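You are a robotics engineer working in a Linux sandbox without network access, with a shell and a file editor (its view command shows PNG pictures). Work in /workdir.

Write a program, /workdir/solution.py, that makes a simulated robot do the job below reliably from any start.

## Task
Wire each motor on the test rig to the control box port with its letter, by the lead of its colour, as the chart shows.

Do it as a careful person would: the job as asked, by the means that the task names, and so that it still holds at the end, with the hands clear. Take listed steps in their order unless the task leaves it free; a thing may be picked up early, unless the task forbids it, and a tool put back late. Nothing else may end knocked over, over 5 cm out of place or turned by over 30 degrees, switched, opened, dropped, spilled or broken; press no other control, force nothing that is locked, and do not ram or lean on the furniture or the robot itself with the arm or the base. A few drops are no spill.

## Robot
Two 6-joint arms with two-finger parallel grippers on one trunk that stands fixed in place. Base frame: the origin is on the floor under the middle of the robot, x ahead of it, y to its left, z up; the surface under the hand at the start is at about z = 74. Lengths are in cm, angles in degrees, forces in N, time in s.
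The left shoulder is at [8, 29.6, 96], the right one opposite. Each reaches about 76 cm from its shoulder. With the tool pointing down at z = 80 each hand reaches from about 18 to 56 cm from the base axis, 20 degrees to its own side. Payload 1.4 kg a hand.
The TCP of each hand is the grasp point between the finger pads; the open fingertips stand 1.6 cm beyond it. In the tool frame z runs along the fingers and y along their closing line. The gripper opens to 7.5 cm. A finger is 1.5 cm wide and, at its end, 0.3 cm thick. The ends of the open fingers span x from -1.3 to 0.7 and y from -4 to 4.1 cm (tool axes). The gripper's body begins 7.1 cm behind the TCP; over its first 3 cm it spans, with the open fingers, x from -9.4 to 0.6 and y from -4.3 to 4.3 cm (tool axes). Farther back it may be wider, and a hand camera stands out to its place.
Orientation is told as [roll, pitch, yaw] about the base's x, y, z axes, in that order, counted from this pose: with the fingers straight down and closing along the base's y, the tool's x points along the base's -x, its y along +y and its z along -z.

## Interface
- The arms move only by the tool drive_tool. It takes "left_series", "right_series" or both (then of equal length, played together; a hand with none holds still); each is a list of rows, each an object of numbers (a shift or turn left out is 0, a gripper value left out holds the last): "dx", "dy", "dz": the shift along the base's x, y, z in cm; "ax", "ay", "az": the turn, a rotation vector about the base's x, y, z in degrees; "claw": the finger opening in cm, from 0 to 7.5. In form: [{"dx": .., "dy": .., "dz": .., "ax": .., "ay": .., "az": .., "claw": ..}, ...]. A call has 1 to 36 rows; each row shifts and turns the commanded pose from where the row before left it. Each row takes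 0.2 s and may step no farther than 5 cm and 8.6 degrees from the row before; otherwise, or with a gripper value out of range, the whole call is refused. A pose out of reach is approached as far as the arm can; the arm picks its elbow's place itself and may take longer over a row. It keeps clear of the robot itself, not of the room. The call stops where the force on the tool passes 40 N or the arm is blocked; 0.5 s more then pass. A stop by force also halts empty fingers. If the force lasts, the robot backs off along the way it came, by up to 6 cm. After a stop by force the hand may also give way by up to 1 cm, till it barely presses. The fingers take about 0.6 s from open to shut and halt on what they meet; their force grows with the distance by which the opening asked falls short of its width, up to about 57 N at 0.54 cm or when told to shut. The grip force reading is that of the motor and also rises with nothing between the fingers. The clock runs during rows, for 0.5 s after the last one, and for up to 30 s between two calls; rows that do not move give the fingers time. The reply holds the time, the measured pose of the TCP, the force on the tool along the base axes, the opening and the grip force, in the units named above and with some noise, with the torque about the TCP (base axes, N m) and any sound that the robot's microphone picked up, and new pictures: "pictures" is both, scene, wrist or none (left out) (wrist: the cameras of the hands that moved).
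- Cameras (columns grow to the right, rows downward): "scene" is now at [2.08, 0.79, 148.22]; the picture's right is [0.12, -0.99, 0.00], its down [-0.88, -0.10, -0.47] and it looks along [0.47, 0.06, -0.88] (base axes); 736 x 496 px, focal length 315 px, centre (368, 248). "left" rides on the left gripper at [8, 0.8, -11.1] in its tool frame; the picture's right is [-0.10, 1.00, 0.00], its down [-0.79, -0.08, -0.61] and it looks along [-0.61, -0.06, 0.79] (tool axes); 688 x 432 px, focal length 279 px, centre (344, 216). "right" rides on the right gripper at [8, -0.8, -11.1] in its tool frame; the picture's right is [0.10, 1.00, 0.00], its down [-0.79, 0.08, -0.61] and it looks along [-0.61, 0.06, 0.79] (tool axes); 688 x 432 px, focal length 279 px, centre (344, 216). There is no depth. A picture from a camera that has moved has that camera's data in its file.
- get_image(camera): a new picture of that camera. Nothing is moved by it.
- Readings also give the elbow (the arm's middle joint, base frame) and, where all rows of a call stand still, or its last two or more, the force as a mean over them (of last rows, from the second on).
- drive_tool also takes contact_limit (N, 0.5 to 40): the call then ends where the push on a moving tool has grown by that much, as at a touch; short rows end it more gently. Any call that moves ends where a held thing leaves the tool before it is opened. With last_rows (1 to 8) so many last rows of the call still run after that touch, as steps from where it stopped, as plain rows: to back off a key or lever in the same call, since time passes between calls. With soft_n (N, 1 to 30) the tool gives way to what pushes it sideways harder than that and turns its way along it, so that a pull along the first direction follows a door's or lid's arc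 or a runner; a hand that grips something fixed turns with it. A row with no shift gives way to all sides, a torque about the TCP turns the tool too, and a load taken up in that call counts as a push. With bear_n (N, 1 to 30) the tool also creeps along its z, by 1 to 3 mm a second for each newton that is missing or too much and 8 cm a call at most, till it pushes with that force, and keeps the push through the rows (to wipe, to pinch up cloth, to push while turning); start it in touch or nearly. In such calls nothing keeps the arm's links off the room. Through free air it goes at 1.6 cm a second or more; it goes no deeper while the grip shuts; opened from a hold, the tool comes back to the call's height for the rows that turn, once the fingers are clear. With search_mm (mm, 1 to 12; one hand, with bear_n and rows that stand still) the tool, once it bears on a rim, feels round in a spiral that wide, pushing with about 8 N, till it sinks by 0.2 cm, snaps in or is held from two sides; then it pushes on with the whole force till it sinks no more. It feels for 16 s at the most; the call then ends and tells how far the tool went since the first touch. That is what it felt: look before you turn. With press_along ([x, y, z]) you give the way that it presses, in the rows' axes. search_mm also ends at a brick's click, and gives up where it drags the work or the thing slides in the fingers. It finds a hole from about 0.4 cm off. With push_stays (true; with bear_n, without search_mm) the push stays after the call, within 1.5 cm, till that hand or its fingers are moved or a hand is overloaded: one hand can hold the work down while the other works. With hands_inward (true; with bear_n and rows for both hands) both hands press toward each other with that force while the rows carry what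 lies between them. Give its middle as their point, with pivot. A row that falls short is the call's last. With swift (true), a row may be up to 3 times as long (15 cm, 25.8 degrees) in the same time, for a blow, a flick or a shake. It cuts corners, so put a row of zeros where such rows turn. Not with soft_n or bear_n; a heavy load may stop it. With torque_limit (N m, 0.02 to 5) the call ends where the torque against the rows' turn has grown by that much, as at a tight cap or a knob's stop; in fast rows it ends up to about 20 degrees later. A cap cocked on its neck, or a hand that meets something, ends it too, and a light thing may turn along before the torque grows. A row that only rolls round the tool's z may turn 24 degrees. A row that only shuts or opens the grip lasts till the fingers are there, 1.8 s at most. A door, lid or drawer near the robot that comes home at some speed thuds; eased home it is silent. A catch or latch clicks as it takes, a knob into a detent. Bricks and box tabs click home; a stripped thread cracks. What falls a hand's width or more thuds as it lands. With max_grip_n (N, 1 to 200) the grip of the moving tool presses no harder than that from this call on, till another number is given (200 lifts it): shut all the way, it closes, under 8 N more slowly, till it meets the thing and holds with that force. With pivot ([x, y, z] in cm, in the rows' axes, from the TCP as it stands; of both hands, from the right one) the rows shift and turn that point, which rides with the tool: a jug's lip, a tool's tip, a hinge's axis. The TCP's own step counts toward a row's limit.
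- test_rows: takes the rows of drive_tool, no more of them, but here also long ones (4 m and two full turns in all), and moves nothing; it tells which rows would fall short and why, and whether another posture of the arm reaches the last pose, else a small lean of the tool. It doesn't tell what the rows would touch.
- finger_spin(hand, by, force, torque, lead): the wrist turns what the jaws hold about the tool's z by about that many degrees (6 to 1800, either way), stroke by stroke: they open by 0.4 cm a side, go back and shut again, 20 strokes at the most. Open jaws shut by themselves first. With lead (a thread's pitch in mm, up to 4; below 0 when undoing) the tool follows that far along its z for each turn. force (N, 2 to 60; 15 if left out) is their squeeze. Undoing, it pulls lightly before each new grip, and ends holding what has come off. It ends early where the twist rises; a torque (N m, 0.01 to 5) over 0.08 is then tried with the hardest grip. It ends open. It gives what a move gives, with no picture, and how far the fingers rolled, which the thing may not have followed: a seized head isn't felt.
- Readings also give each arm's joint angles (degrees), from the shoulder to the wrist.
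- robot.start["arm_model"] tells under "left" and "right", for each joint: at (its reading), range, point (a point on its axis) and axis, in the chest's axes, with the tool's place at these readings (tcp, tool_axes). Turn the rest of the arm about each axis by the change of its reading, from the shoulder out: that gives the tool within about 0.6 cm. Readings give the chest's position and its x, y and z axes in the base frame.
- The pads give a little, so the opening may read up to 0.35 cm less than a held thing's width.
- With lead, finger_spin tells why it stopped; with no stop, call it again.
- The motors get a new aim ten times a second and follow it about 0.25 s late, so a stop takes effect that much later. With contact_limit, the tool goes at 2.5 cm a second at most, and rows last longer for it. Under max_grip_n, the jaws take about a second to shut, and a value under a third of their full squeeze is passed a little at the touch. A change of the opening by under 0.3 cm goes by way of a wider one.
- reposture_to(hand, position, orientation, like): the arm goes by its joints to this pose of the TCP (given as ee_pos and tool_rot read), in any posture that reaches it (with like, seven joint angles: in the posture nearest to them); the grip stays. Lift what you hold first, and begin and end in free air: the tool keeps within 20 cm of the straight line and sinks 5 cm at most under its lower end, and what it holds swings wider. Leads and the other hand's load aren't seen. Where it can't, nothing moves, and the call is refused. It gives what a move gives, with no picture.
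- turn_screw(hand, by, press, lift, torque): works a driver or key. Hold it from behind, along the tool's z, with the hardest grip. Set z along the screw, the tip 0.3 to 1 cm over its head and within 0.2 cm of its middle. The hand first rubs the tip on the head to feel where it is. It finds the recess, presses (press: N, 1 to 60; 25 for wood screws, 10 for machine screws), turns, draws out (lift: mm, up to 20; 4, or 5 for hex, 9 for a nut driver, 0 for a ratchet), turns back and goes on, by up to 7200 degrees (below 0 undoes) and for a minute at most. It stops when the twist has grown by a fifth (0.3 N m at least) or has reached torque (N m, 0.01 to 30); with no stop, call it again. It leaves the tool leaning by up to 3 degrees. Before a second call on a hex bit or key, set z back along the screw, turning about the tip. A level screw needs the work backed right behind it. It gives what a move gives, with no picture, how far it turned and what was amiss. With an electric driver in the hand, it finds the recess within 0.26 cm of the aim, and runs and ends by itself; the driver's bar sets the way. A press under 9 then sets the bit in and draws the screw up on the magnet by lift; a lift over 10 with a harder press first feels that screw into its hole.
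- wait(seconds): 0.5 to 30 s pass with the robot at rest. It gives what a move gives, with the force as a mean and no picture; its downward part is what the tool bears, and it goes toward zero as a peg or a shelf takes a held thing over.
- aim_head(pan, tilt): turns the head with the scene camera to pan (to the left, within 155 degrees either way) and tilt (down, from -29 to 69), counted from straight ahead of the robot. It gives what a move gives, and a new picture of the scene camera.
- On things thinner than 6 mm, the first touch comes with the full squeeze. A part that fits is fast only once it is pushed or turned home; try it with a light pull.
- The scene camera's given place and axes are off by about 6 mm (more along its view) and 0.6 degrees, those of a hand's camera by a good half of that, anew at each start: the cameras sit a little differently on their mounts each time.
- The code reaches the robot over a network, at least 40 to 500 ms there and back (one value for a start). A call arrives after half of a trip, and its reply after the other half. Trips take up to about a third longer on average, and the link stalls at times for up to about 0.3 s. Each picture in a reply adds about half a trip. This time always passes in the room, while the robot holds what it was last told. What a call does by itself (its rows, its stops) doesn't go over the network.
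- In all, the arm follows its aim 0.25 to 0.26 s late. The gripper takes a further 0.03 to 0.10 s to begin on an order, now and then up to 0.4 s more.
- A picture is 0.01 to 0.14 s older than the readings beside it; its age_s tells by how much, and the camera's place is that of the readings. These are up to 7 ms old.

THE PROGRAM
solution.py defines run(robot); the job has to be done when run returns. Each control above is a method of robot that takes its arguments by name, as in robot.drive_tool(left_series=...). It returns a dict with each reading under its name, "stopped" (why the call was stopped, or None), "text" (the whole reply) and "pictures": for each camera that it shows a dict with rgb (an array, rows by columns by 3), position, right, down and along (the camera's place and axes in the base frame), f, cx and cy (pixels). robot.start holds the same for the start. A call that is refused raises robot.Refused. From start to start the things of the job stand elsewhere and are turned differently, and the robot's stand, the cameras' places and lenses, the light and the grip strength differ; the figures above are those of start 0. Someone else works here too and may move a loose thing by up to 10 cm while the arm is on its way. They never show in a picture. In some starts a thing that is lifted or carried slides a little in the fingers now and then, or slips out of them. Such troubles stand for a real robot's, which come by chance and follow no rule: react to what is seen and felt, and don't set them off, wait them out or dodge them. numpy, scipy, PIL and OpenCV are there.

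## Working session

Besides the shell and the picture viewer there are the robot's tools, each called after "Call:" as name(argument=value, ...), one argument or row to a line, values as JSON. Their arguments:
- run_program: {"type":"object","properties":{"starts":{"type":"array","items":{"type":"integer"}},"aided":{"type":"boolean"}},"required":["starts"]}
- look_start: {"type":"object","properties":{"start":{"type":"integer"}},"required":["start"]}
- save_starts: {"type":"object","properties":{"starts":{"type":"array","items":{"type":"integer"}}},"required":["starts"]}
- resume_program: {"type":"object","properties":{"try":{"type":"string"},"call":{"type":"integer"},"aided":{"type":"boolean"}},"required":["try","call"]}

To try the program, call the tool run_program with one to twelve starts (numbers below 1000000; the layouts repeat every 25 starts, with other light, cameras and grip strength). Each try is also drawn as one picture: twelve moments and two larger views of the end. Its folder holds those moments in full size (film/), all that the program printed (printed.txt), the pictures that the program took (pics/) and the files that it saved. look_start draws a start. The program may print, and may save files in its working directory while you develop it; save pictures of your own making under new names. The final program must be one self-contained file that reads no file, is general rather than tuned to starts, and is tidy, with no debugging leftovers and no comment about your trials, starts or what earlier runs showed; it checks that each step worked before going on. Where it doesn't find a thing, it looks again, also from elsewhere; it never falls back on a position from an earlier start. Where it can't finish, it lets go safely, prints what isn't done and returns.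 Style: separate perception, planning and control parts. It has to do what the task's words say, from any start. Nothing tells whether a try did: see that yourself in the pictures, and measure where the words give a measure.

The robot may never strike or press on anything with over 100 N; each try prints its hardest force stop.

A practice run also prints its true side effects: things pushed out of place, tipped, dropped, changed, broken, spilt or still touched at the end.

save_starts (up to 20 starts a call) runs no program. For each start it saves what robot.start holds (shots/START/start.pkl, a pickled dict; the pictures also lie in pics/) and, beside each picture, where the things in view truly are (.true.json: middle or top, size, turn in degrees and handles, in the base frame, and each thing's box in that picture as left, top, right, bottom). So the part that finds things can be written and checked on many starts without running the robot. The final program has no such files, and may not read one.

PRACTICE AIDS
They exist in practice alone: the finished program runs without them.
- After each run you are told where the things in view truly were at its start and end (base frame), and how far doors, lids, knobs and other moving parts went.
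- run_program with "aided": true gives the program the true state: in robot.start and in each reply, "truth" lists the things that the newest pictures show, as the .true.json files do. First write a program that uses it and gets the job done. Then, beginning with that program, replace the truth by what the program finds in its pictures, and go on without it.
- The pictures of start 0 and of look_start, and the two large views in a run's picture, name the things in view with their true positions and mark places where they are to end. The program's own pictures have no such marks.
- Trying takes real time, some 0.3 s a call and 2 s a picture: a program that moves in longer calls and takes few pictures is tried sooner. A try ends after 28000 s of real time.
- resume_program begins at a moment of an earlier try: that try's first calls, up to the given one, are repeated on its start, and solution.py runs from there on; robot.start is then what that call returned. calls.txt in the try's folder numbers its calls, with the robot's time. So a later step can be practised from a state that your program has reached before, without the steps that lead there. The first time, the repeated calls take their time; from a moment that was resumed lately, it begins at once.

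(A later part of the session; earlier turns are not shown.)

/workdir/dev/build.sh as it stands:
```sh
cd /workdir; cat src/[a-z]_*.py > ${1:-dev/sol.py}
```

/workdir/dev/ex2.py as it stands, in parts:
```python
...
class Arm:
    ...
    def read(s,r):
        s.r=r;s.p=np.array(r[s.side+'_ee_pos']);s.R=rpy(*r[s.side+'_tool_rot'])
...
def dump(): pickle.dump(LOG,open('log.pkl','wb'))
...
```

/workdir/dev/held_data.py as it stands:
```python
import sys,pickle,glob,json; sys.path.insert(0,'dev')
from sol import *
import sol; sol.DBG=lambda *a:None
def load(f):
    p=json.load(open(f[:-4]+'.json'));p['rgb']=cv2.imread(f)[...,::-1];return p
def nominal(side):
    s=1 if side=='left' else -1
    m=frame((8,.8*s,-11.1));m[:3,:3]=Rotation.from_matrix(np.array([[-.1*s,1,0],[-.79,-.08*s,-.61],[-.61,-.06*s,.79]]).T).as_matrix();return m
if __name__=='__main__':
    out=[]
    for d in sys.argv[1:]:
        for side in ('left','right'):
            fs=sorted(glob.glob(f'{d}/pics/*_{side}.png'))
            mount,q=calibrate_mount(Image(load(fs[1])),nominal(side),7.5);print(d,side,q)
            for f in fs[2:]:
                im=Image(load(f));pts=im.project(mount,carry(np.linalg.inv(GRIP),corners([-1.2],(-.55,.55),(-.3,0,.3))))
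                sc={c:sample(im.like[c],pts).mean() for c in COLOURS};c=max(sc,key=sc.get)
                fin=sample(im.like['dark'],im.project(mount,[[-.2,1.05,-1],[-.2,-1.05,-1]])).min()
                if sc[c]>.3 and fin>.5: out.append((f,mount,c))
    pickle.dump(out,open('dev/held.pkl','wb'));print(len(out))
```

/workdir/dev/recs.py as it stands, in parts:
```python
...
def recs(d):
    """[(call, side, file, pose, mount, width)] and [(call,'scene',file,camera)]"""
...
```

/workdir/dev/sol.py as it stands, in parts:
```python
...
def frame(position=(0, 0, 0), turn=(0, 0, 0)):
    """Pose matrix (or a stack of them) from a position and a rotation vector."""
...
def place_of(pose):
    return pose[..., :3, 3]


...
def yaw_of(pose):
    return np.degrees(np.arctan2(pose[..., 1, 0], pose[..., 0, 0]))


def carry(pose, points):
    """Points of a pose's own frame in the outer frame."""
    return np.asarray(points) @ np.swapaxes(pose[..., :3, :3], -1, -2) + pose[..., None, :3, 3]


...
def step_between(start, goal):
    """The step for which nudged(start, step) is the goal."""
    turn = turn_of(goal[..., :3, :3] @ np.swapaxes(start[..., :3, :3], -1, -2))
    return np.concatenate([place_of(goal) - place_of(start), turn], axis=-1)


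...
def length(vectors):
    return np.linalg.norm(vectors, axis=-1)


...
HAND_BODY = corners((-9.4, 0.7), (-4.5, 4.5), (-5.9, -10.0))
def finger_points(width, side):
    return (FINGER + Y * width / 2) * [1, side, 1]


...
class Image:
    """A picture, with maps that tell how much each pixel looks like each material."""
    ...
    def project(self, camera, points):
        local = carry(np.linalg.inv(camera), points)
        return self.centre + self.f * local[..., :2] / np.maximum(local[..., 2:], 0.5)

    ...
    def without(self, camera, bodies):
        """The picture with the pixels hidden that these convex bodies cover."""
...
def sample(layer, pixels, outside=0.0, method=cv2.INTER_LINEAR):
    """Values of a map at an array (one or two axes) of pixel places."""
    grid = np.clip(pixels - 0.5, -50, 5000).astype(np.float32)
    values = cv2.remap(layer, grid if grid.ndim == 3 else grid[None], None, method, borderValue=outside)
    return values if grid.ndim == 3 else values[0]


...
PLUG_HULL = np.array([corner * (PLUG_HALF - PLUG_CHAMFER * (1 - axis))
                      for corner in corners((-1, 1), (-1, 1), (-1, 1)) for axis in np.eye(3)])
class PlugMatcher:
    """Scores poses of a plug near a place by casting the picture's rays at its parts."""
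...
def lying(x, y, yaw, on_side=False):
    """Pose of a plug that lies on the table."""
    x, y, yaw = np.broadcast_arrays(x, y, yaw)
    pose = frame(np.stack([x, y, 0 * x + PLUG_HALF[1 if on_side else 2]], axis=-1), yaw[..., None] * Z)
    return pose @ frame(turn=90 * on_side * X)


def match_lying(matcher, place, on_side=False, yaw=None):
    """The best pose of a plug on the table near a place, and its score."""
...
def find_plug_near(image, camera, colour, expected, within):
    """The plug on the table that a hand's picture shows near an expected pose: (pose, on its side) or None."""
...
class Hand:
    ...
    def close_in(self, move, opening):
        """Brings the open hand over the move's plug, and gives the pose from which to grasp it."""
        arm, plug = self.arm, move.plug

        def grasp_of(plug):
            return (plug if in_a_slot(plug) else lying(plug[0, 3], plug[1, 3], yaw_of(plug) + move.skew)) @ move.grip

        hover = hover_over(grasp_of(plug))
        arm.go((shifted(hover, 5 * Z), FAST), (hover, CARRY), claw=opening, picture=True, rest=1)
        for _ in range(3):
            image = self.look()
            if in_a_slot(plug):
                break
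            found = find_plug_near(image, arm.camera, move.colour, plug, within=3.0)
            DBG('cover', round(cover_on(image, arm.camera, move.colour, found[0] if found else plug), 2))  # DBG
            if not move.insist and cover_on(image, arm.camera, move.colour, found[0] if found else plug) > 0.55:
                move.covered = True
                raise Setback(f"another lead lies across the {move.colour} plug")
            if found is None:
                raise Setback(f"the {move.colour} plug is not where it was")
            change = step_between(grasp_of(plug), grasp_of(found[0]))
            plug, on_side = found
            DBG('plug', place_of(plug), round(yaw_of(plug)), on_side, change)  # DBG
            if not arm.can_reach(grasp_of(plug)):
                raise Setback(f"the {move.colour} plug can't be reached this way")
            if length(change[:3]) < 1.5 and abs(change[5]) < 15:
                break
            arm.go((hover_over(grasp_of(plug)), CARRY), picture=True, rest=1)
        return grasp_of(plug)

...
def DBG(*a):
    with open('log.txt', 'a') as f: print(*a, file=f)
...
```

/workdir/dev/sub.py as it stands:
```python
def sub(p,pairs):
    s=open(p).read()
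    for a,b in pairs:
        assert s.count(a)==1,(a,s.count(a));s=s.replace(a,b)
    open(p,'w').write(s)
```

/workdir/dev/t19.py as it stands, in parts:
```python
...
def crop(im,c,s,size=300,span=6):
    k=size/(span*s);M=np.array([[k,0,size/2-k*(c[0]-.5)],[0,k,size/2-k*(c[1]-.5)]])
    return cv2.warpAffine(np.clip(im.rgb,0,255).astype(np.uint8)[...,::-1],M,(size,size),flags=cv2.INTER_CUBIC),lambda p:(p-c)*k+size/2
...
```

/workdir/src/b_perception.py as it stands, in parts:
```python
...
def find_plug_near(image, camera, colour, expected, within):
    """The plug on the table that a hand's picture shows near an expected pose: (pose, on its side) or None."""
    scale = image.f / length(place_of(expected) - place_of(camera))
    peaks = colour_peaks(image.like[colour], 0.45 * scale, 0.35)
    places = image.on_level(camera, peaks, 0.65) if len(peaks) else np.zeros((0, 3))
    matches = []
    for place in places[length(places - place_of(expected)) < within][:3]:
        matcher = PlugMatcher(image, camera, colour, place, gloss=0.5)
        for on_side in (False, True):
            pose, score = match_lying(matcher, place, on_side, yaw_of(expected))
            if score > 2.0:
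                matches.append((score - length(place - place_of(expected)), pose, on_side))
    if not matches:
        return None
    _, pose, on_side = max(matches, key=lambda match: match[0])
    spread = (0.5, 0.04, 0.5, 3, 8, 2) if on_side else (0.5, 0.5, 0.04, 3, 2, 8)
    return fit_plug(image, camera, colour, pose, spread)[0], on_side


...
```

Call:
run_program(
  starts=[215,217,224,212,208,216,204,200,201,203,205,209],
)

```text
start 215: the program ran to its end; ended at 814 s after 339 calls; force stops 0; side effects: none; picture: runs/022_start215/film.png
truly, at the start (base frame, cm): blue motor lead middle [31.6, 21.7, 74.3]; blue plug middle [43.3, 25.5, 74.6], turned -83.0 degrees; blue plug middle [42.2, 20.8, 74.6], turned -77.0 degrees; yellow motor lead middle [31.4, 14.9, 74.4]; yellow plug middle [43.1, 14.5, 74.6], turned -104.0 degrees; yellow plug middle [41.4, 8.8, 74.6], turned -109.0 degrees; green motor lead middle [27.9, -2.7, 74.5]; green plug middle [38.8, 1.6, 74.6], turned -82.0 degrees; green plug middle [39.5, -4.3, 74.6], turned -83.0 degrees; red motor lead middle [26.4, -8.4, 74.3]; red plug middle [37.6, -11.9, 74.6], turned -120.0 degrees; red plug middle [34.2, -16.8, 74.6], turned -123.0 degrees
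truly, at the end (base frame, cm): blue motor lead middle [41.2, -10.1, 76.1]; blue plug middle [51.2, 0.8, 77.4], turned -90.0 degrees; blue plug middle [51.2, -21.0, 77.4], turned -90.0 degrees; yellow motor lead middle [40.2, -8.3, 75.6]; yellow plug middle [51.2, -3.6, 77.4], turned -90.0 degrees; yellow plug middle [51.2, -12.5, 77.4], turned -90.0 degrees; green motor lead middle [41.3, 16.1, 75.7]; green plug middle [51.2, 27.0, 77.4], turned -90.0 degrees; green plug middle [51.2, 5.2, 77.4], turned -90.0 degrees; red motor lead middle [40.1, 14.0, 75.8]; red plug middle [51.2, 18.5, 77.4], turned -90.0 degrees; red plug middle [51.2, 9.6, 77.4], turned -90.0 degrees
Trying anew: the yellow plug is not where it was.
Trying anew: the yellow plug is not where it was.
All four motors are wired.

start 217: the program ran to its end; ended at 637 s after 289 calls; force stops 0; side effects: none; picture: runs/022_start217/film.png
truly, at the start (base frame, cm): blue motor lead middle [33.7, 29.0, 74.3]; blue plug middle [44.9, 25.8, 74.6], turned -121.0 degrees; blue plug middle [41.8, 20.6, 74.6], turned -121.0 degrees; yellow motor lead middle [35.7, 7.6, 74.3]; yellow plug middle [45.7, 10.7, 74.6], turned -73.0 degrees; yellow plug middle [47.4, 5.0, 74.6], turned -73.0 degrees; green motor lead middle [33.6, -5.3, 74.3]; green plug middle [41.4, 3.5, 74.6], turned -56.0 degrees; green plug middle [44.7, -1.5, 74.6], turned -56.0 degrees; red motor lead middle [30.4, -18.9, 74.3]; red plug middle [42.0, -18.4, 74.6], turned -102.0 degrees; red plug middle [40.8, -24.2, 74.6], turned -102.0 degrees; wiring chart middle [71.0, -1.3, 83.8], turned -91.0 degrees
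truly, at the end (base frame, cm): blue motor lead middle [41.3, -10.0, 76.0]; blue plug middle [51.2, 0.8, 77.4], turned -90.0 degrees; blue plug middle [51.2, -21.0, 77.4], turned -90.0 degrees; yellow motor lead middle [40.9, -5.4, 75.7]; yellow plug middle [51.2, -3.6, 77.4], turned -90.0 degrees; yellow plug middle [51.2, -12.5, 77.4], turned -90.0 degrees; green motor lead middle [41.3, 16.1, 75.7]; green plug middle [51.2, 27.0, 77.4], turned -90.0 degrees; green plug middle [51.2, 5.2, 77.4], turned -90.0 degrees; red motor lead middle [40.1, 14.2, 75.8]; red plug middle [51.2, 18.5, 77.4], turned -90.0 degrees; red plug middle [51.2, 9.6, 77.4], turned -90.0 degrees
All four motors are wired.

start 224: the program ran to its end; ended at 657 s after 292 calls; force stops 0; side effects: none; picture: runs/022_start224/film.png
truly, at the start (base frame, cm): blue motor lead middle [28.1, 20.0, 74.3]; blue plug middle [39.5, 17.5, 74.6], turned -117.0 degrees; blue plug middle [36.7, 12.2, 74.6], turned -117.0 degrees; yellow motor lead middle [30.5, 9.0, 74.3]; yellow plug middle [41.8, 6.0, 74.6], turned -120.0 degrees; yellow plug middle [38.7, 0.8, 74.6], turned -120.0 degrees; green motor lead middle [31.1, -12.8, 74.3]; green plug middle [39.2, -4.5, 74.6], turned -59.0 degrees; green plug middle [42.3, -9.6, 74.6], turned -59.0 degrees; red motor lead middle [31.7, -28.3, 74.3]; red plug middle [43.0, -25.4, 74.6], turned -91.0 degrees; red plug middle [42.9, -31.4, 74.6], turned -91.0 degrees; wiring chart middle [68.2, -3.4, 83.8], turned -95.0 degrees
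truly, at the end (base frame, cm): blue motor lead middle [36.2, -15.0, 76.1]; blue plug middle [46.2, -4.2, 77.4], turned -90.0 degrees; blue plug middle [46.2, -26.0, 77.4], turned -90.0 degrees; yellow motor lead middle [35.1, -13.0, 75.7]; yellow plug middle [46.2, -8.6, 77.4], turned -90.0 degrees; yellow plug middle [46.2, -17.5, 77.4], turned -90.0 degrees; green motor lead middle [36.3, 11.1, 75.7]; green plug middle [46.2, 22.0, 77.4], turned -90.0 degrees; green plug middle [46.2, 0.2, 77.4], turned -90.0 degrees; red motor lead middle [35.1, 8.8, 75.8]; red plug middle [46.2, 13.5, 77.4], turned -90.0 degrees; red plug middle [46.2, 4.6, 77.4], turned -90.0 degrees
All four motors are wired.

start 212: the program ran to its end; ended at 752 s after 293 calls; force stops 0; side effects: none; picture: runs/022_start212/film.png
truly, at the start (base frame, cm): blue motor lead middle [35.4, 13.0, 74.4]; blue plug middle [43.5, 21.3, 74.6], turned -60.0 degrees; blue plug middle [46.7, 16.1, 74.6], turned -60.0 degrees; yellow motor lead middle [30.7, 6.7, 74.4]; yellow plug middle [42.4, 5.4, 74.6], turned -111.0 degrees; yellow plug middle [40.2, -0.1, 74.6], turned -112.0 degrees; green motor lead middle [32.6, -6.8, 74.3]; green plug middle [44.2, -7.6, 74.6], turned -109.0 degrees; green plug middle [42.3, -13.2, 74.6], turned -109.0 degrees; red motor lead middle [31.8, -30.0, 74.3]; red plug middle [41.4, -23.2, 74.6], turned -70.0 degrees; red plug middle [43.5, -28.8, 74.6], turned -70.0 degrees
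truly, at the end (base frame, cm): blue motor lead middle [41.2, -20.0, 76.1]; blue plug middle [51.2, -9.2, 77.4], turned -90.0 degrees; blue plug middle [51.2, -31.0, 77.4], turned -90.0 degrees; yellow motor lead middle [40.1, -18.3, 75.6]; yellow plug middle [51.2, -13.6, 77.4], turned -90.0 degrees; yellow plug middle [51.2, -22.5, 77.4], turned -91.0 degrees; green motor lead middle [41.3, 6.0, 75.7]; green plug middle [51.2, 17.0, 77.4], turned -90.0 degrees; green plug middle [51.2, -4.8, 77.4], turned -90.0 degrees; red motor lead middle [40.1, 3.9, 75.8]; red plug middle [51.2, 8.5, 77.4], turned -89.0 degrees; red plug middle [51.2, -0.4, 77.4], turned -90.0 degrees
All four motors are wired.

start 208: the program ran to its end; ended at 590 s after 263 calls; force stops 0; side effects: none; picture: runs/022_start208/film.png
truly, at the start (base frame, cm): blue motor lead middle [36.6, 17.6, 74.4]; blue plug middle [43.9, 26.9, 74.6], turned -53.0 degrees; blue plug middle [47.2, 21.9, 74.6], turned -52.0 degrees; yellow motor lead middle [30.0, 17.3, 74.4]; yellow plug middle [41.2, 13.8, 74.6], turned -121.0 degrees; yellow plug middle [37.9, 8.9, 74.7], turned -124.0 degrees; green motor lead middle [35.5, 8.3, 74.4]; green plug middle [47.1, 6.7, 74.6], turned -111.0 degrees; green plug middle [44.8, 1.1, 74.6], turned -114.0 degrees; red motor lead middle [31.0, -14.4, 74.3]; red plug middle [42.1, -10.9, 74.6], turned -88.0 degrees; red plug middle [42.4, -16.9, 74.6], turned -88.0 degrees; wiring chart middle [69.9, 3.7, 83.8], turned -90.0 degrees
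truly, at the end (base frame, cm): blue motor lead middle [41.2, -10.0, 76.2]; blue plug middle [51.2, 0.8, 77.4], turned -89.0 degrees; blue plug middle [51.2, -21.0, 77.4], turned -90.0 degrees; yellow motor lead middle [40.2, -8.8, 75.9]; yellow plug middle [51.2, -12.5, 77.4], turned 90.0 degrees; yellow plug middle [51.2, -3.6, 77.4], turned 90.0 degrees; green motor lead middle [41.3, 16.0, 75.7]; green plug middle [51.2, 27.0, 77.4], turned -90.0 degrees; green plug middle [51.2, 5.2, 77.4], turned -90.0 degrees; red motor lead middle [40.1, 14.0, 75.8]; red plug middle [51.2, 18.5, 77.4], turned -90.0 degrees; red plug middle [51.2, 9.6, 77.4], turned -90.0 degrees
All four motors are wired.

start 216: the program ran to its end; ended at 640 s after 281 calls; force stops 0; side effects: none; picture: runs/022_start216/film.png
truly, at the start (base frame, cm): blue motor lead middle [34.0, 16.3, 74.4]; blue plug middle [45.8, 18.0, 74.6], turned -89.0 degrees; blue plug middle [44.7, 15.1, 74.6], turned -80.0 degrees; yellow motor lead middle [38.1, 15.1, 74.6]; yellow plug middle [45.9, 7.6, 74.7], turned 58.0 degrees; yellow plug middle [39.1, 4.5, 74.6], turned -6.0 degrees; green motor lead middle [35.1, -7.3, 74.3]; green plug middle [46.4, -4.3, 74.6], turned -90.0 degrees; green plug middle [46.4, -10.3, 74.6], turned -90.0 degrees; red motor lead middle [35.1, -17.1, 74.3]; red plug middle [46.1, -21.0, 74.6], turned -125.0 degrees; red plug middle [42.7, -26.0, 74.6], turned -125.0 degrees
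truly, at the end (base frame, cm): blue motor lead middle [41.2, -19.9, 76.2]; blue plug middle [51.2, -9.2, 77.4], turned -90.0 degrees; blue plug middle [51.2, -31.0, 77.4], turned -90.0 degrees; yellow motor lead middle [40.1, -18.3, 76.0]; yellow plug middle [51.2, -22.5, 77.4], turned 90.0 degrees; yellow plug middle [51.2, -13.6, 77.4], turned 90.0 degrees; green motor lead middle [41.3, 6.0, 75.7]; green plug middle [51.2, 17.0, 77.4], turned -90.0 degrees; green plug middle [51.2, -4.8, 77.4], turned -90.0 degrees; red motor lead middle [40.1, 3.9, 75.8]; red plug middle [51.2, 8.5, 77.4], turned -90.0 degrees; red plug middle [51.2, -0.4, 77.4], turned -90.0 degrees
All four motors are wired.

start 204: the program ran to its end; ended at 659 s after 265 calls; force stops 0; side effects: none; picture: runs/022_start204/film.png
truly, at the start (base frame, cm): blue motor lead middle [30.5, 16.0, 74.3]; blue plug middle [42.0, 18.1, 74.6], turned -95.0 degrees; blue plug middle [41.5, 12.1, 74.6], turned -95.0 degrees; yellow motor lead middle [27.0, 5.9, 74.3]; yellow plug middle [38.7, 6.8, 74.6], turned -100.0 degrees; yellow plug middle [37.6, 0.9, 74.6], turned -100.0 degrees; green motor lead middle [29.9, -7.7, 74.3]; green plug middle [40.7, -3.2, 74.6], turned -82.0 degrees; green plug middle [41.5, -9.1, 74.6], turned -82.0 degrees; red motor lead middle [24.5, -22.6, 74.3]; red plug middle [34.2, -16.0, 74.6], turned -71.0 degrees; red plug middle [36.1, -21.7, 74.6], turned -71.0 degrees
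truly, at the end (base frame, cm): blue motor lead middle [41.2, -15.0, 76.2]; blue plug middle [51.2, -4.2, 77.4], turned -90.0 degrees; blue plug middle [51.2, -26.0, 77.4], turned -90.0 degrees; yellow motor lead middle [40.1, -13.1, 75.7]; yellow plug middle [51.2, -8.6, 77.4], turned -90.0 degrees; yellow plug middle [51.2, -17.5, 77.4], turned -90.0 degrees; green motor lead middle [41.3, 11.1, 75.7]; green plug middle [51.2, 22.0, 77.4], turned -90.0 degrees; green plug middle [51.2, 0.2, 77.4], turned -90.0 degrees; red motor lead middle [40.1, 8.8, 75.8]; red plug middle [51.2, 13.5, 77.4], turned -90.0 degrees; red plug middle [51.2, 4.6, 77.4], turned -90.0 degrees
All four motors are wired.

start 200: the program ran to its end; ended at 603 s after 264 calls; force stops 0; side effects: none; picture: runs/022_start200/film.png
truly, at the start (base frame, cm): blue motor lead middle [35.8, 33.2, 74.3]; blue plug middle [46.5, 37.9, 74.6], turned -81.0 degrees; blue plug middle [47.4, 31.9, 74.6], turned -81.0 degrees; yellow motor lead middle [28.6, 19.8, 74.3]; yellow plug middle [40.3, 20.7, 74.6], turned -101.0 degrees; yellow plug middle [39.1, 14.8, 74.6], turned -101.0 degrees; green motor lead middle [33.8, 6.0, 74.3]; green plug middle [45.5, 6.6, 74.6], turned -102.0 degrees; green plug middle [44.2, 0.8, 74.6], turned -102.0 degrees; red motor lead middle [31.0, -7.4, 74.3]; red plug middle [42.6, -6.3, 74.6], turned -100.0 degrees; red plug middle [41.6, -12.2, 74.6], turned -100.0 degrees
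truly, at the end (base frame, cm): blue motor lead middle [41.2, -5.1, 76.2]; blue plug middle [51.2, 5.8, 77.4], turned -90.0 degrees; blue plug middle [51.2, -16.0, 77.4], turned -90.0 degrees; yellow motor lead middle [40.1, -3.0, 75.7]; yellow plug middle [51.2, 1.4, 77.4], turned -90.0 degrees; yellow plug middle [51.2, -7.5, 77.4], turned -90.0 degrees; green motor lead middle [41.3, 21.1, 75.7]; green plug middle [51.2, 32.0, 77.4], turned -90.0 degrees; green plug middle [51.2, 10.2, 77.4], turned -91.0 degrees; red motor lead middle [40.1, 18.8, 75.8]; red plug middle [51.2, 23.5, 77.4], turned -90.0 degrees; red plug middle [51.2, 14.6, 77.4], turned -90.0 degrees
All four motors are wired.

start 201: the program ran to its end; ended at 634 s after 287 calls; force stops 0; side effects: none; picture: runs/022_start201/film.png
truly, at the start (base frame, cm): blue motor lead middle [31.1, 21.7, 74.3]; blue plug middle [40.5, 28.6, 74.6], turned -69.0 degrees; blue plug middle [42.7, 23.0, 74.6], turned -69.0 degrees; yellow motor lead middle [25.2, 4.6, 74.3]; yellow plug middle [36.0, 9.0, 74.6], turned -83.0 degrees; yellow plug middle [36.7, 3.0, 74.6], turned -83.0 degrees; green motor lead middle [28.4, -5.3, 74.3]; green plug middle [39.5, -1.7, 74.6], turned -87.0 degrees; green plug middle [39.8, -7.7, 74.6], turned -87.0 degrees; red motor lead middle [31.5, -17.6, 74.3]; red plug middle [42.5, -13.7, 74.6], turned -85.0 degrees; red plug middle [43.0, -19.7, 74.6], turned -85.0 degrees; wiring chart middle [66.9, -1.1, 83.8], turned -94.0 degrees
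truly, at the end (base frame, cm): blue motor lead middle [36.2, -10.0, 76.2]; blue plug middle [46.2, 0.8, 77.4], turned -90.0 degrees; blue plug middle [46.2, -21.0, 77.4], turned -90.0 degrees; yellow motor lead middle [35.1, -8.1, 75.7]; yellow plug middle [46.2, -3.6, 77.4], turned -90.0 degrees; yellow plug middle [46.2, -12.5, 77.4], turned -90.0 degrees; green motor lead middle [36.3, 16.1, 75.7]; green plug middle [46.2, 27.0, 77.4], turned -90.0 degrees; green plug middle [46.2, 5.2, 77.4], turned -90.0 degrees; red motor lead middle [35.1, 13.9, 75.8]; red plug middle [46.2, 18.5, 77.4], turned -90.0 degrees; red plug middle [46.2, 9.6, 77.4], turned -90.0 degrees
Trying anew: the blue plug is not where it was.
All four motors are wired.

start 203: the program ran to its end; ended at 579 s after 259 calls; force stops 0; side effects: none; picture: runs/022_start203/film.png
truly, at the start (base frame, cm): blue motor lead middle [35.8, 33.2, 74.3]; blue plug middle [46.7, 37.4, 74.6], turned -84.0 degrees; blue plug middle [47.4, 31.5, 74.6], turned -84.0 degrees; yellow motor lead middle [32.0, 15.1, 74.3]; yellow plug middle [43.6, 13.7, 74.6], turned -112.0 degrees; yellow plug middle [41.3, 8.1, 74.6], turned -112.0 degrees; green motor lead middle [36.0, -3.8, 74.4]; green plug middle [46.8, 0.9, 74.6], turned -82.0 degrees; green plug middle [47.6, -5.1, 74.6], turned -82.0 degrees; red motor lead middle [26.0, -7.3, 74.3]; red plug middle [37.4, -4.8, 74.6], turned -93.0 degrees; red plug middle [37.1, -10.8, 74.6], turned -93.0 degrees; wiring chart middle [72.5, 7.3, 83.8], turned -91.0 degrees
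truly, at the end (base frame, cm): blue motor lead middle [41.2, -5.0, 76.1]; blue plug middle [51.2, 5.8, 77.4], turned -90.0 degrees; blue plug middle [51.2, -16.0, 77.4], turned -90.0 degrees; yellow motor lead middle [40.1, -3.1, 75.7]; yellow plug middle [51.2, 1.4, 77.4], turned -90.0 degrees; yellow plug middle [51.2, -7.5, 77.4], turned -90.0 degrees; green motor lead middle [41.3, 21.0, 75.7]; green plug middle [51.2, 32.0, 77.4], turned -90.0 degrees; green plug middle [51.2, 10.2, 77.4], turned -90.0 degrees; red motor lead middle [40.1, 18.9, 75.8]; red plug middle [51.2, 23.5, 77.4], turned -90.0 degrees; red plug middle [51.2, 14.6, 77.4], turned -90.0 degrees
All four motors are wired.

start 205: the program ran to its end; ended at 742 s after 321 calls; force stops 1, the hardest at 40 N; side effects: none; picture: runs/022_start205/film.png
truly, at the start (base frame, cm): blue motor lead middle [34.4, 15.7, 74.3]; blue plug middle [41.9, 24.6, 74.6], turned -54.0 degrees; blue plug middle [45.4, 19.7, 74.6], turned -55.0 degrees; yellow motor lead middle [29.0, 7.0, 74.5]; yellow plug middle [39.6, 11.9, 74.6], turned -78.0 degrees; yellow plug middle [40.4, 7.2, 74.7], turned -76.0 degrees; green motor lead middle [31.6, 3.4, 74.4]; green plug middle [43.1, 1.1, 74.6], turned -115.0 degrees; green plug middle [40.5, -4.2, 74.6], turned -116.0 degrees; red motor lead middle [28.8, -17.5, 74.3]; red plug middle [38.2, -10.5, 74.6], turned -68.0 degrees; red plug middle [40.4, -16.0, 74.6], turned -68.0 degrees; wiring chart middle [70.3, -2.4, 83.8], turned -90.0 degrees
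truly, at the end (base frame, cm): blue motor lead middle [41.2, -10.0, 76.1]; blue plug middle [51.2, 0.8, 77.4], turned -90.0 degrees; blue plug middle [51.2, -21.0, 77.4], turned -91.0 degrees; yellow motor lead middle [40.2, -8.8, 75.7]; yellow plug middle [51.2, -3.6, 77.4], turned -90.0 degrees; yellow plug middle [51.2, -12.5, 77.4], turned -90.0 degrees; green motor lead middle [41.3, 16.1, 75.6]; green plug middle [51.2, 27.0, 77.4], turned -90.0 degrees; green plug middle [51.2, 5.2, 77.4], turned -90.0 degrees; red motor lead middle [40.1, 13.9, 75.7]; red plug middle [51.2, 18.5, 77.4], turned -90.0 degrees; red plug middle [51.2, 9.6, 77.4], turned -90.0 degrees
Trying anew: the yellow plug is not where it was.
Trying anew: the green plug does not go in.
Trying anew: the red plug is not where it was.
Trying anew: the blue plug is not where it was.
Trying anew: the blue plug is not where it was.
All four motors are wired.

start 209: the program ran to its end; ended at 658 s after 300 calls; force stops 0; side effects: none; picture: runs/022_start209/film.png
truly, at the start (base frame, cm): blue motor lead middle [34.3, 2.4, 74.4]; blue plug middle [44.2, 8.4, 74.6], turned -71.0 degrees; blue plug middle [46.0, 2.8, 74.6], turned -77.0 degrees; yellow motor lead middle [31.2, -4.9, 74.3]; yellow plug middle [42.4, -4.8, 74.6], turned -107.0 degrees; yellow plug middle [41.8, -10.6, 74.6], turned -105.0 degrees; green motor lead middle [29.7, -14.3, 74.3]; green plug middle [40.9, -17.7, 74.6], turned -122.0 degrees; green plug middle [37.7, -22.8, 74.6], turned -122.0 degrees; red motor lead middle [35.5, -33.5, 74.3]; red plug middle [46.6, -29.9, 74.6], turned -87.0 degrees; red plug middle [46.9, -35.9, 74.6], turned -87.0 degrees
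truly, at the end (base frame, cm): blue motor lead middle [41.2, -25.0, 76.1]; blue plug middle [51.2, -14.2, 77.4], turned -90.0 degrees; blue plug middle [51.2, -36.0, 77.4], turned -90.0 degrees; yellow motor lead middle [40.1, -23.1, 75.7]; yellow plug middle [51.2, -18.6, 77.4], turned -90.0 degrees; yellow plug middle [51.2, -27.5, 77.4], turned -90.0 degrees; green motor lead middle [41.3, 1.0, 75.7]; green plug middle [51.2, 12.0, 77.4], turned -90.0 degrees; green plug middle [51.2, -9.8, 77.4], turned -90.0 degrees; red motor lead middle [40.1, -1.0, 75.7]; red plug middle [51.2, 3.5, 77.4], turned -90.0 degrees; red plug middle [51.2, -5.4, 77.4], turned -90.0 degrees
All four motors are wired.
```

```bash
cd /workdir && python dev/an.py runs/022* | cut -c1-420
```

```text
== 022_start200 27 moves; seat 0.06 0.04 0.05 0.03 0.03 0.01 0.02 0.02
   #144 yL (-7,10,18)>slot0 | h0.13,0.08,4 T0.14,-0.01,-0.2 P7:0.15,0.1,0.02 | h0.14,0.08,5 T0.18,0.09,-0.02 P7:0.39,-0.2,-0.02 P15:0.95,-0.1,0.02 SNAP
== 022_start201 30 moves; seat 0.08 0.07 0.01 0.03 0.09 0.08 0.03 0.07
   #96 rL (-7,-2,13)>slot0 | h0.11,0.06,-3 T0.07,0.02,-0.22 P7:0.04,0.01,-0.1 | h0.12,0.07,-2 T0.08,-0.04,0.09 P7:0.37,-0.08,0.1 P15:0.78,-0.22,0.11 SNAP
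   #251 bR (-7,10,11)>slot0 SETBACK the blue plug is not where it was call 252
== 022_start203 27 moves; seat 0.1 0.06 0.04 0.07 0.04 0.07 0.02 0.09
   #50 gL (-5,-13,7)>LIFT(5) .
== 022_start204 28 moves; seat 0.04 0.02 0.03 0.02 0.03 0.03 0.05 0.08
== 022_start205 27 moves; seat 0.13 0.04 0.03 0.04 0.04 0.03 0.02 0.0
   #24 yL (-12,4,17)>LIFT(17) . SETBACK the yellow plug is not where it was call 25
   #28 yL (-13,9,5)>LIFT(27) .
   #55 gL (-16,3,-62)>LIFT(3) .
   #77 gL (-14,12,42)>slot0 stopped stopped in row 23 (left hand): the arm was blocked; the comm [-1.7, -0.6, 0.9] [-3.07 24.31 5.64] call 90 stopped stopped in row 26 (left hand): the arm was blocked (hand on [-3.1, -0.2, -1.2] [-1.57 23.98 4.84] call 111 stopped stopped in row 26 (left hand): the force on the tool passed [-1.7, -0.5, -2.1] [-1.53 24.02 4.8] call 127 lag [-2.75 0.18 0.07 0.63 5.7 -0.38] [] call 128 
   #147 rL (-14,-13,22)>(-10,-2,0) SETBACK the red plug is not where it was call 148
   #167 rL (-10,-2,7)>slot0 MISSING r10(-7,-6,-48) g11 b00(-10,39,-6)(-13,35,5) y00(-11,28,36) call 184
   #196 yL (-11,28,37)>LIFT(-1) .
   #221 yL (-7,-1,21)>slot0 | h0.05,0.11,-1 T-0.08,-0.04,-0.13 P7:-0.08,-0.04,-0.41 | h0.05,0.1,-2 T-0.06,0.0,0.16 P7:0.1,0.04,0.14 P15:0.57,-0.19,0.19 SNAP
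   #257 bL (-8,19,18)>(-13,2,-25) SETBACK the blue plug is not where it was call 258
   #261 bL steep (-8,19,18)>(-13,2,-25) .
   #282 bL (-10,10,20)>slot0 SETBACK the blue plug is not where it was call 283
== 022_start208 26 moves; seat 0.12 0.04 0.02 0.05 0.05 0.06 0.05 0.08
   #8 bL (-9,24,37)>LIFT(45) .
   #18 yL (-12,11,-116)>LIFT(33) .
== 022_start209 27 moves; seat 0.05 0.02 0.07 0.03 0.05 0.08 0.09 0.05
   #8 bL (-8,21,17)>LIFT(45) .
   #46 gR (-15,-11,-34)>slot1 | h-0.25,-0.14,0 T0.12,-0.1,-0.24 P7:0.01,-0.13,-0.18 | h-0.27,-0.13,1 T0.22,0.01,-0.01 P7:0.5,0.14,0.0 P15:0.99,0.23,0.04 SNAP
   #115 rR (-7,-7,-50)>slot1 | h0.05,-0.02,-1 T0.05,-0.09,-0.19 P7:0.03,-0.07,-0.22 | h0.04,-0.04,-1 T0.11,0.02,0.03 P7:0.41,0.12,0.04 P15:0.81,0.2,0.05 SNAP
   #177 yR (-7,10,24)>slot0 | h0.04,-0.1,2 T0.24,0.02,0.09 P7:-0.05,0.06,-0.14 | h0.03,-0.12,1 T0.28,-0.02,0.02 P7:0.67,0.01,-0.07 P15:1.17,0.2,-0.03 SNAP
   #280 bR (-10,-11,-23)>slot1 lag [-21.96 65.26 9.04 0.08 7.16 23.23] ["left hand out of reach, approached as far as the arm can: row 5 (row 5: the arm can't ta
== 022_start212 29 moves; seat 0.1 0.12 0.08 0.08 0.02 0.07 0.02 0.07
   #8 bL (-9,28,28)>LIFT(45) .
   #28 yL (-14,17,-65)>LIFT(17) .
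   #38 bL (-7,45,32)>LIFT(45) .
   #112 rL (-10,-2,18)>slot0 | h0.13,0.02,-0 T0.11,0.1,-0.27 P7:0.06,0.26,0.11 | h0.11,0.01,-2 T0.11,-0.03,0.05 P7:0.39,-0.11,0.06 P15:0.84,-0.07,0.08 SNAP
== 022_start215 34 moves; seat 0.06 0.03 0.01 0.02 0.01 0.03 0.05 0.04
   #15 bL (-8,40,37)>LIFT(45) .
   #34 yL (-15,16,-65)>LIFT(17) . SETBACK the yellow plug is not where it was call 35
   #38 yL (-11,18,-70)>LIFT(27) . SETBACK the yellow plug is not where it was call 39
   #42 yL steep (-15,16,-64)>LIFT(17) .
   #52 bL (-8,44,29)>LIFT(47) .
   #62 yL (-7,17,-16)>LIFT(15) .
   #93 gL (-13,-7,5)>LIFT(5) .
   #214 yR (-7,11,26)>slot0 | h-0.08,0.06,3 T0.17,0.07,0.15 P7:0.17,0.15,-0.2 | h-0.08,0.04,4 T0.24,0.08,-0.01 P7:0.28,0.01,0.01 P15:0.98,0.17,0.02 SNAP
== 022_start216 26 moves; seat 0.1 0.06 0.03 0.06 0.0 0.03 0.03 0.03
   #8 bL (-7,25,-1)>LIFT(47) .
   #18 yL (-7,14,-47)>LIFT(21) .
   #216 bR (-7,11,10)>slot0 | h0.02,0.11,0 T0.11,-0.06,-0.28 P7:0.1,-0.02,-0.19 | h0.03,0.08,2 T0.05,-0.07,-0.27 P7:-0.05,-0.19,-0.18 | h0.03,0.1,1 T0.12,0.05,-0.22 P7:-0.13,-0.13,-0.43 | h0.02,0.09,0 T0.13,0.14,0.11 P7:0.49,0.13,0.1 P15:0.87,0.21,0.08 SNAP
   #254 bR (-10,-11,-17)>slot1 | h-0.01,-0.0,0 T0.04,0.07,-0.12 P7:-0.01,0.1,-0.31 | h-0.01,-0.02,2 T0.03,-0.04,0.09 P7:0.34,-0.06,0.07 P15:0.86,-0.05,0.09 SNAP
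== 022_start217 30 moves; seat 0.08 0.03 0.08 0.07 0.06 0.07 0.05 0.05
   #186 yR (-5,-13,-10)>slot1 | h0.05,-0.02,0 T-0.0,-0.02,-0.1 P7:-0.02,0.08,-0.35 | h0.05,-0.01,-0 T-0.04,-0.05,0.08 P7:0.3,0.05,0.08 P15:0.66,0.21,0.11 SNAP
== 022_start224 32 moves; seat 0.06 0.05 0.0 0.05 0.01 0.05 0.08 0.04
```

```bash
cd /workdir && python dev/lg.py runs/022_start205 | grep -A1 "^#77" | cut -c1-1500; grep -n "lag \[-21" -B12 -A12 runs/022_start209/log.txt | cut -c1-330
```

```text
#77 gL (-14,12,42)>slot0 down [-0.21 0.16 -0.34] | al-0.04,-0.06,0.05 h-0.25,-0.36,-7 T0.35,0.05,0.02 P7:0.43,0.02,-0.04 P15:0.38,0.13,0.13 STOP( the arm was blocked; the co) P21:-0.48,0.31,0.5 | al0.04,-0.03,-0.06 h-0.27,-0.31,-7 T0.18,0.02,-0.1 P7:0.26,0.05,0.05 P15:0.1,-0.03,0.32 | al0.14,-0.04,0.12 h-0.4,-0.28,-11 T0.27,-0.05,-0.16 P7:0.74,-0.05,-0.07 P15:0.92,-0.1,-0.1 P21:0.94,0.01,-0.08 STOP( the arm was blocked (hand o) P26:0.88,-0.04,-0.07 | al0.01,0.02,0.01 h-0.41,-0.27,-10 T0.33,0.11,0.14 P7:0.07,-0.,-0.1 | al0.01,0.02,-0.03 h-0.46,-0.23,-10 T0.12,-0.15,-0.02 P7:0.49,-0.09,-0.07 P15:0.9,-0.09,-0.01 P21:0.88,-0.25,-0.05 STOP( the force on the tool passe) P26:0.92,0.,-0.03 SETBACK the green plug does not go in call 130
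     before: r00(-14,-13,22)(-12,-19,20) g01(-14,12,42) b00(-10,39,-6)(-13,35,5) y00(-11,28,36)(-7,15,8) call 77
329-held [ 0.06 -0.01  0.05 -0.26  1.41  0.03] [ 0.01  0.    0.01 -0.16  1.18  0.15] 3.5  18 18 18 22
330-aligned [-0.04 -0.    0.02] held [ 0.01 -0.   -0.04  0.1   1.91 -0.03]
331-touch [ 0.14  0.01 -0.12]
332-push 7 [ 0.54 -0.11  0.03] None [1.5, 0.4, 1.7]
333-push 15 [ 1.01 -0.05  0.07] snap [2.2, -0.1, -2.0]
334-survey r11 g11 b11 y11 call 293
335-look left [-5.13 20.31  9.67] [-0.15  0.07 -0.02  0.05 -0.25 -0.22] 110 149 call 294
336-seat green 24.0 [ 0.03 -0.04  0.01] 0.05 50 58 58
337-seat red 15.5 [ 0.04 -0.03 -0.06] 0.02 52 58 58
338-look left [-4.96  4.22  9.94] [-0.14  0.02 -0.13  0.22 -0.17 -0.05] 192 261 call 295
339-seat red 6.6 [ 0.09  0.07 -0.15] 0.07 49 58 58
340-seat green 2.2 [ 0.05 -0.03 -0.03] 0.03 49 58 58
341:lag [-21.96  65.26   9.04   0.08   7.16  23.23] ["left hand out of reach, approached as far as the arm can: row 5 (row 5: the arm can't take that pose from this posture; short by 0.7 cm and 0.0 degree"] call 296
342-look right [-4.8  -4.13  9.92] [-0.11  0.11 -0.05 -0.01 -0.73  0.1 ] 189 262 call 298
343-seat blue -2.2 [ 0.07 -0.01 -0.  ] 0.05 53 58 58
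344-seat yellow -6.6 [ 0.01 -0.02  0.09] 0.08 51 58 58
345-look right [ -5.03 -20.01   9.57] [-0.03  0.05  0.   -0.13 -0.46 -0.07] 99 149 call 299
346-seat yellow -15.5 [-0.01 -0.06  0.11] 0.09 50 58 58
347-seat blue -24.0 [ 0.05 -0.    0.03] 0.05 48 58 58
```

```bash
cd /workdir/dev && cat t19.py | head -30; cat t22.py | head -40
```

```text
from recs import *
def crop(im,c,s,size=300,span=6):
    k=size/(span*s);M=np.array([[k,0,size/2-k*(c[0]-.5)],[0,k,size/2-k*(c[1]-.5)]])
    return cv2.warpAffine(np.clip(im.rgb,0,255).astype(np.uint8)[...,::-1],M,(size,size),flags=cv2.INTER_CUBIC),lambda p:(p-c)*k+size/2
if __name__=='__main__':
  T=[]
  for d,calls,colour in(('019_start119',(228,230,231,253,254),'blue'),('019_start104',(330,333,334,335,336,337),'blue')):
    for r in recs('../runs/'+d):
        if r[1]=='scene' or not calls[0]<=r[0]<=calls[-1] or r[5]>2: continue
        im=Image(load(r[2]));im=im.without(r[4],[finger_points(r[5]+.12,s) for s in(1,-1)]+[HAND_BODY])
        exp=np.linalg.inv(GRIP)
        c=im.project(r[4],[place_of(exp)])[0];o,m=crop(im,c,im.f/length(place_of(r[4])-place_of(exp)),280,4.5)
        sol.DBG=lambda *a:print(d,r[0],*a)
        h=find_held_plug(im,r[4],colour,exp,(0.25,0.05,0.15,0.7,2.5,1))
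        for p in m(im.project(r[4],carry(h,PLUG_HULL))): cv2.circle(o,tuple(np.round(p).astype(int)),1,(0,255,255),-1)
        o=np.ascontiguousarray(o[::-1,::-1]);cv2.putText(o,str(r[0]),(2,14),0,.5,(255,255,255),1);T.append(o)
  T=T[:3]+T[-5:]
  while len(T)%4:T.append(T[0]*0)
  cv2.imwrite('../v/a.png',np.vstack([np.hstack(T[i:i+4]) for i in range(0,len(T),4)]))
from t19 import *
import re
num=lambda l:[float(x) for x in re.findall(r'-?\d+\.\d*(?:e-?\d+)?',l)]
E=[];sol.DBG=lambda *a:None
for d in sys.argv[1:]:
    R={r[0]:r for r in recs(d) if r[1]!='scene'}
    for l in open(d+'/log.txt'):
        k=l.split()[0]
        if k=='MOVE': col=l.split()[1];exp=lying(*num(l)[:2],float(l.split(']')[1].split()[0]))
        if k=='look': call=int(l.split()[-1])
        if k=='plug' or 'not where' in l:
            r=R[call];im=Image(load(r[2])).without(r[4],[finger_points(r[5]+.12,s) for s in(1,-1)]+[HAND_BODY])
            f=find_plug_near(im,r[3]@r[4],col,exp,3.)
            if f is None or k!='plug': print(d,call,col,f and place_of(f[0]));continue
            old=lying(*num(l)[:2],float(l.split(']')[1].split()[0]));e=step_between(old,f[0]);E.append(e)
            if length(e[:2])>.25 or abs(e[5])>6 or f[1]: print(d,call,col,e,f[1])
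            exp=old
print(len(E),np.mean(E,0),np.std(E,0))
```

```bash
cd /workdir/dev && cat > t27.py <<'EOF'
from t19 import *
import re
num=lambda l:[float(x) for x in re.findall(r'-?\d+\.\d*(?:e-?\d+)?',l)]
T=[];sol.DBG=lambda *a:None
for d in sys.argv[1:]:
    if 'not where' not in open(d+'/log.txt').read() and 'lies across' not in open(d+'/log.txt').read(): continue
    R={r[0]:r for r in recs(d) if r[1]!='scene'}
    for l in open(d+'/log.txt'):
        k=l.split()[0]
        if k=='MOVE': col=l.split()[1];exp=lying(*num(l)[:2],float(l.split(']')[1].split()[0]))
        if k=='look': call=int(l.split()[-1])
        if 'not where' in l or 'lies across' in l:
            r=R[call];im=Image(load(r[2])).without(r[4],[finger_points(r[5]+.12,s) for s in(1,-1)]+[HAND_BODY]);cam=r[3]@r[4]
            f=find_plug_near(im,cam,col,exp,3.)
            c=im.project(cam,[place_of(exp)])[0];o,m=crop(im,c,im.f/length(place_of(cam)-place_of(exp)),260,9)
            for p in m(im.project(cam,carry(exp,PLUG_HULL))): cv2.circle(o,tuple(np.round(p).astype(int)),1,(0,255,255),-1)
            if f:
              for p in m(im.project(cam,carry(f[0],PLUG_HULL))): cv2.circle(o,tuple(np.round(p).astype(int)),1,(255,0,255),-1)
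            o=np.ascontiguousarray(o[::-1,::-1]);cv2.putText(o,f"{d[-3:]} {call} {col} {'C' if 'across' in l else ''}",(2,14),0,.5,(255,255,255),1);T.append(o)
            print(d,call,col,r[2],f and place_of(f[0]))
while len(T)%4:T.append(T[0]*0)
cv2.imwrite('../v/a.png',np.vstack([np.hstack(T[i:i+4]) for i in range(0,len(T),4)]))
EOF
python t27.py ../runs/022*
```

```text
../runs/022_start201 252 blue ../runs/022_start201/pics/283_right.png None
../runs/022_start205 25 yellow ../runs/022_start205/pics/031_left.png None
../runs/022_start205 148 red ../runs/022_start205/pics/179_left.png None
../runs/022_start205 258 blue ../runs/022_start205/pics/295_left.png None
../runs/022_start205 283 blue ../runs/022_start205/pics/320_left.png None
../runs/022_start215 35 yellow ../runs/022_start215/pics/045_left.png None
../runs/022_start215 39 yellow ../runs/022_start215/pics/050_left.png None
```

View /workdir/v/a.png

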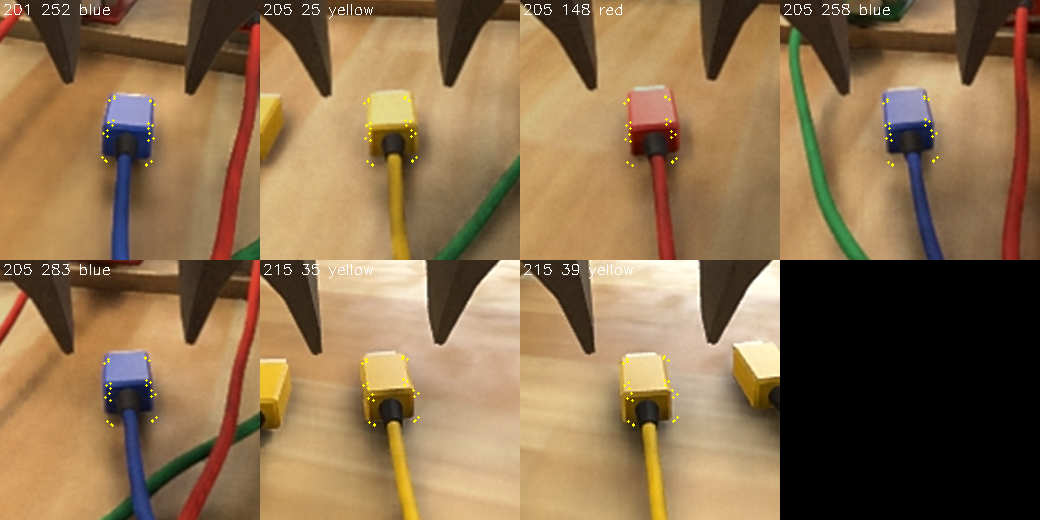

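```bash
cd /workdir/dev && cat > near_data.py <<'EOF'
"""collects hand pictures taken over a lying plug"""
from recs import *
import re
num=lambda l:[float(x) for x in re.findall(r'-?\d+\.\d*(?:e-?\d+)?',l)]
def near_cases(d):
    R={r[0]:r for r in recs(d) if r[1]!='scene'};out=[]
    for l in open(d+'/log.txt'):
        k=l.split()[0]
        if k=='MOVE': col=l.split()[1];exp=lying(*num(l)[:2],float(l.split(']')[1].split()[0]))
        if k=='look': call=int(l.split()[-1])
        if k=='plug' or 'not where' in l:
            old=lying(*num(l)[:2],float(l.split(']')[1].split()[0])) if k=='plug' else None
            out.append((d,R[call],col,exp,old))
            if old is not None: exp=old
    return out
def image_of(r): return Image(load(r[2])).without(r[4],[finger_points(r[5]+.12,s) for s in(1,-1)]+[HAND_BODY]),r[3]@r[4]
if __name__=='__main__':
    C=sum((near_cases(d) for d in sys.argv[1:]),[]);pickle.dump(C,open('near.pkl','wb'));print(len(C))
EOF
python near_data.py ../runs/019* ../runs/020* ../runs/022* && python - <<'EOF'
from near_data import *
for d,r,col,exp,old in pickle.load(open('near.pkl','rb')):
    if old is not None or '022' not in d: continue
    im,cam=image_of(r);scale=im.f/length(place_of(exp)-place_of(cam))
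    pk=cv2.GaussianBlur(im.like[col],(0,0),.45*scale);c=im.project(cam,[place_of(exp)])[0].astype(int)
    top=im.project(cam,carry(exp,[(0.2,0,.6)]))
    rear=im.project(cam,carry(exp,[(-1.1,0.5,.2)]))
    print(d[-3:],r[0],col,'peak',pk[c[1]-20:c[1]+20,c[0]-20:c[0]+20].max().round(2),[round(match_lying(PlugMatcher(im,cam,col,place_of(exp),gloss=g),place_of(exp),False,yaw_of(exp))[1],2) for g in(.5,.85,1)],sample(im.rgb,top).round(),sample(im.tint[col],top),sample(im.rgb,rear).round(),sample(im.tint[col],rear))
EOF
```

```text
913
201 252 blue peak 0.54 [np.float32(1.82), np.float32(2.35), np.float32(2.58)] [[156. 157. 206.]] [0.08] [[26. 35. 69.]] [0.89]
205 25 yellow peak 0.48 [np.float32(1.86), np.float32(2.39), np.float32(2.61)] [[229. 217. 141.]] [0.35] [[106.  68.   3.]] [1.57]
205 148 red peak 0.55 [np.float32(2.16), np.float32(2.58), np.float32(2.78)] [[207. 137. 121.]] [0.35] [[72. 10.  1.]] [1.1]
205 258 blue peak 0.47 [np.float32(1.63), np.float32(2.2), np.float32(2.45)] [[149. 147. 185.]] [0.19] [[24. 26. 48.]] [0.78]
205 283 blue peak 0.54 [np.float32(1.91), np.float32(2.28), np.float32(2.44)] [[141. 144. 196.]] [0.39] [[28. 27. 39.]] [0.54]
215 35 yellow peak 0.46 [np.float32(1.86), np.float32(2.52), np.float32(2.8)] [[234. 201. 131.]] [0.16] [[87. 64. 16.]] [0.83]
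215 39 yellow peak 0.45 [np.float32(1.86), np.float32(2.49), np.float32(2.57)] [[242. 216. 156.]] [0.11] [[57. 42. 11.]] [0.58]
```

```bash
cd /workdir/dev && python - <<'EOF'
from sub import sub
sub('../src/b_perception.py',[
("matcher = PlugMatcher(image, camera, colour, place, gloss=0.5)","matcher = PlugMatcher(image, camera, colour, place, gloss=0.75)"),
("            if score > 2.0:\n","            DBG('near', on_side, round(score, 2))  # DBG\n            if score > 1.5:\n"),
])
EOF
sh build.sh; cat > t28.py <<'EOF'
from near_data import *
from multiprocessing import Pool
def one(c):
    d,r,col,exp,old=c;S=[];sol.DBG=lambda *a:S.append(a[1:])
    im,cam=image_of(r);f=find_plug_near(im,cam,col,exp,3.);s=max([x[1] for x in S],default=0);S.clear()
    g=find_plug_near(im,cam,col,(f[0] if f else exp)@frame((-5.5,0,0)),3.)
    return d[-3:],r[0],col,s,None if f is None or old is None else step_between(old,f[0]),f and f[1],max([x[1] for x in S],default=0),f is None
if __name__=='__main__':
    cv2.setNumThreads(1);C=pickle.load(open('near.pkl','rb'));C=[c for i,c in enumerate(C) if i%2==0 or c[4] is None]
    with Pool(2) as p: R=p.map(one,C)
    print('true',np.percentile([r[3] for r in R],(0,1,2,5,10,50)),'false',np.percentile([r[6] for r in R],(50,90,98,99,100)))
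    E=np.array([r[4] for r in R if r[4] is not None]);print(E.mean(0),E.std(0))
    for r in R:
        if r[7] or r[5] or r[3]<1.9 or r[6]>1.3 or r[4] is not None and (length(r[4][:2])>.25 or abs(r[4][5])>6): print(r)
EOF
OMP_NUM_THREADS=1 OPENBLAS_NUM_THREADS=1 python t28.py
```

```text
true [0.73 1.33 1.98 3.52 4.09 4.49] false [0.   0.   0.56 0.67 1.95]
[ 0.   -0.    0.01  0.3   0.6  -0.02] [0.02 0.01 0.02 4.91 6.87 0.37]
('112', 29, 'yellow', np.float32(2.05), array([  0.  ,  -0.  ,   0.21,  52.69, -70.92,   0.86]), True, 0, False)
('115', 220, 'blue', np.float32(1.85), None, False, 0, False)
('115', 276, 'blue', np.float32(1.02), None, None, np.float32(-0.55), True)
('115', 280, 'blue', np.float32(1.25), None, None, np.float32(-0.77), True)
('115', 316, 'blue', np.float32(2.44), array([ 0.38, -0.13,  0.01,  0.7 , -0.87,  0.16]), False, np.float32(-0.62), False)
('115', 403, 'blue', np.float32(1.75), None, False, 0, False)
('124', 238, 'blue', np.float32(4.32), array([-0.01, -0.01,  0.2 , 59.89, 72.03, -0.21]), True, np.float32(-0.04), False)
('124', 252, 'blue', np.float32(3.49), array([ 0.  , -0.01,  0.2 , 41.77, 72.1 , -1.87]), True, 0, False)
('124', 267, 'blue', np.float32(3.77), array([ 0.  , -0.  ,  0.2 , 47.66, 74.06, -2.13]), True, 0, False)
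('201', 252, 'blue', np.float32(1.38), None, None, 0, True)
('205', 25, 'yellow', np.float32(0.87), None, None, np.float32(-0.13), True)
('205', 258, 'blue', np.float32(1.68), None, False, 0, False)
('215', 35, 'yellow', np.float32(1.03), None, None, 0, True)
('215', 39, 'yellow', np.float32(0.73), None, None, 0, True)
('216', 19, 'yellow', np.float32(4.12), array([-0.  ,  0.  , -0.01,  0.4 , -1.44,  0.13]), False, np.float32(1.95), False)
```

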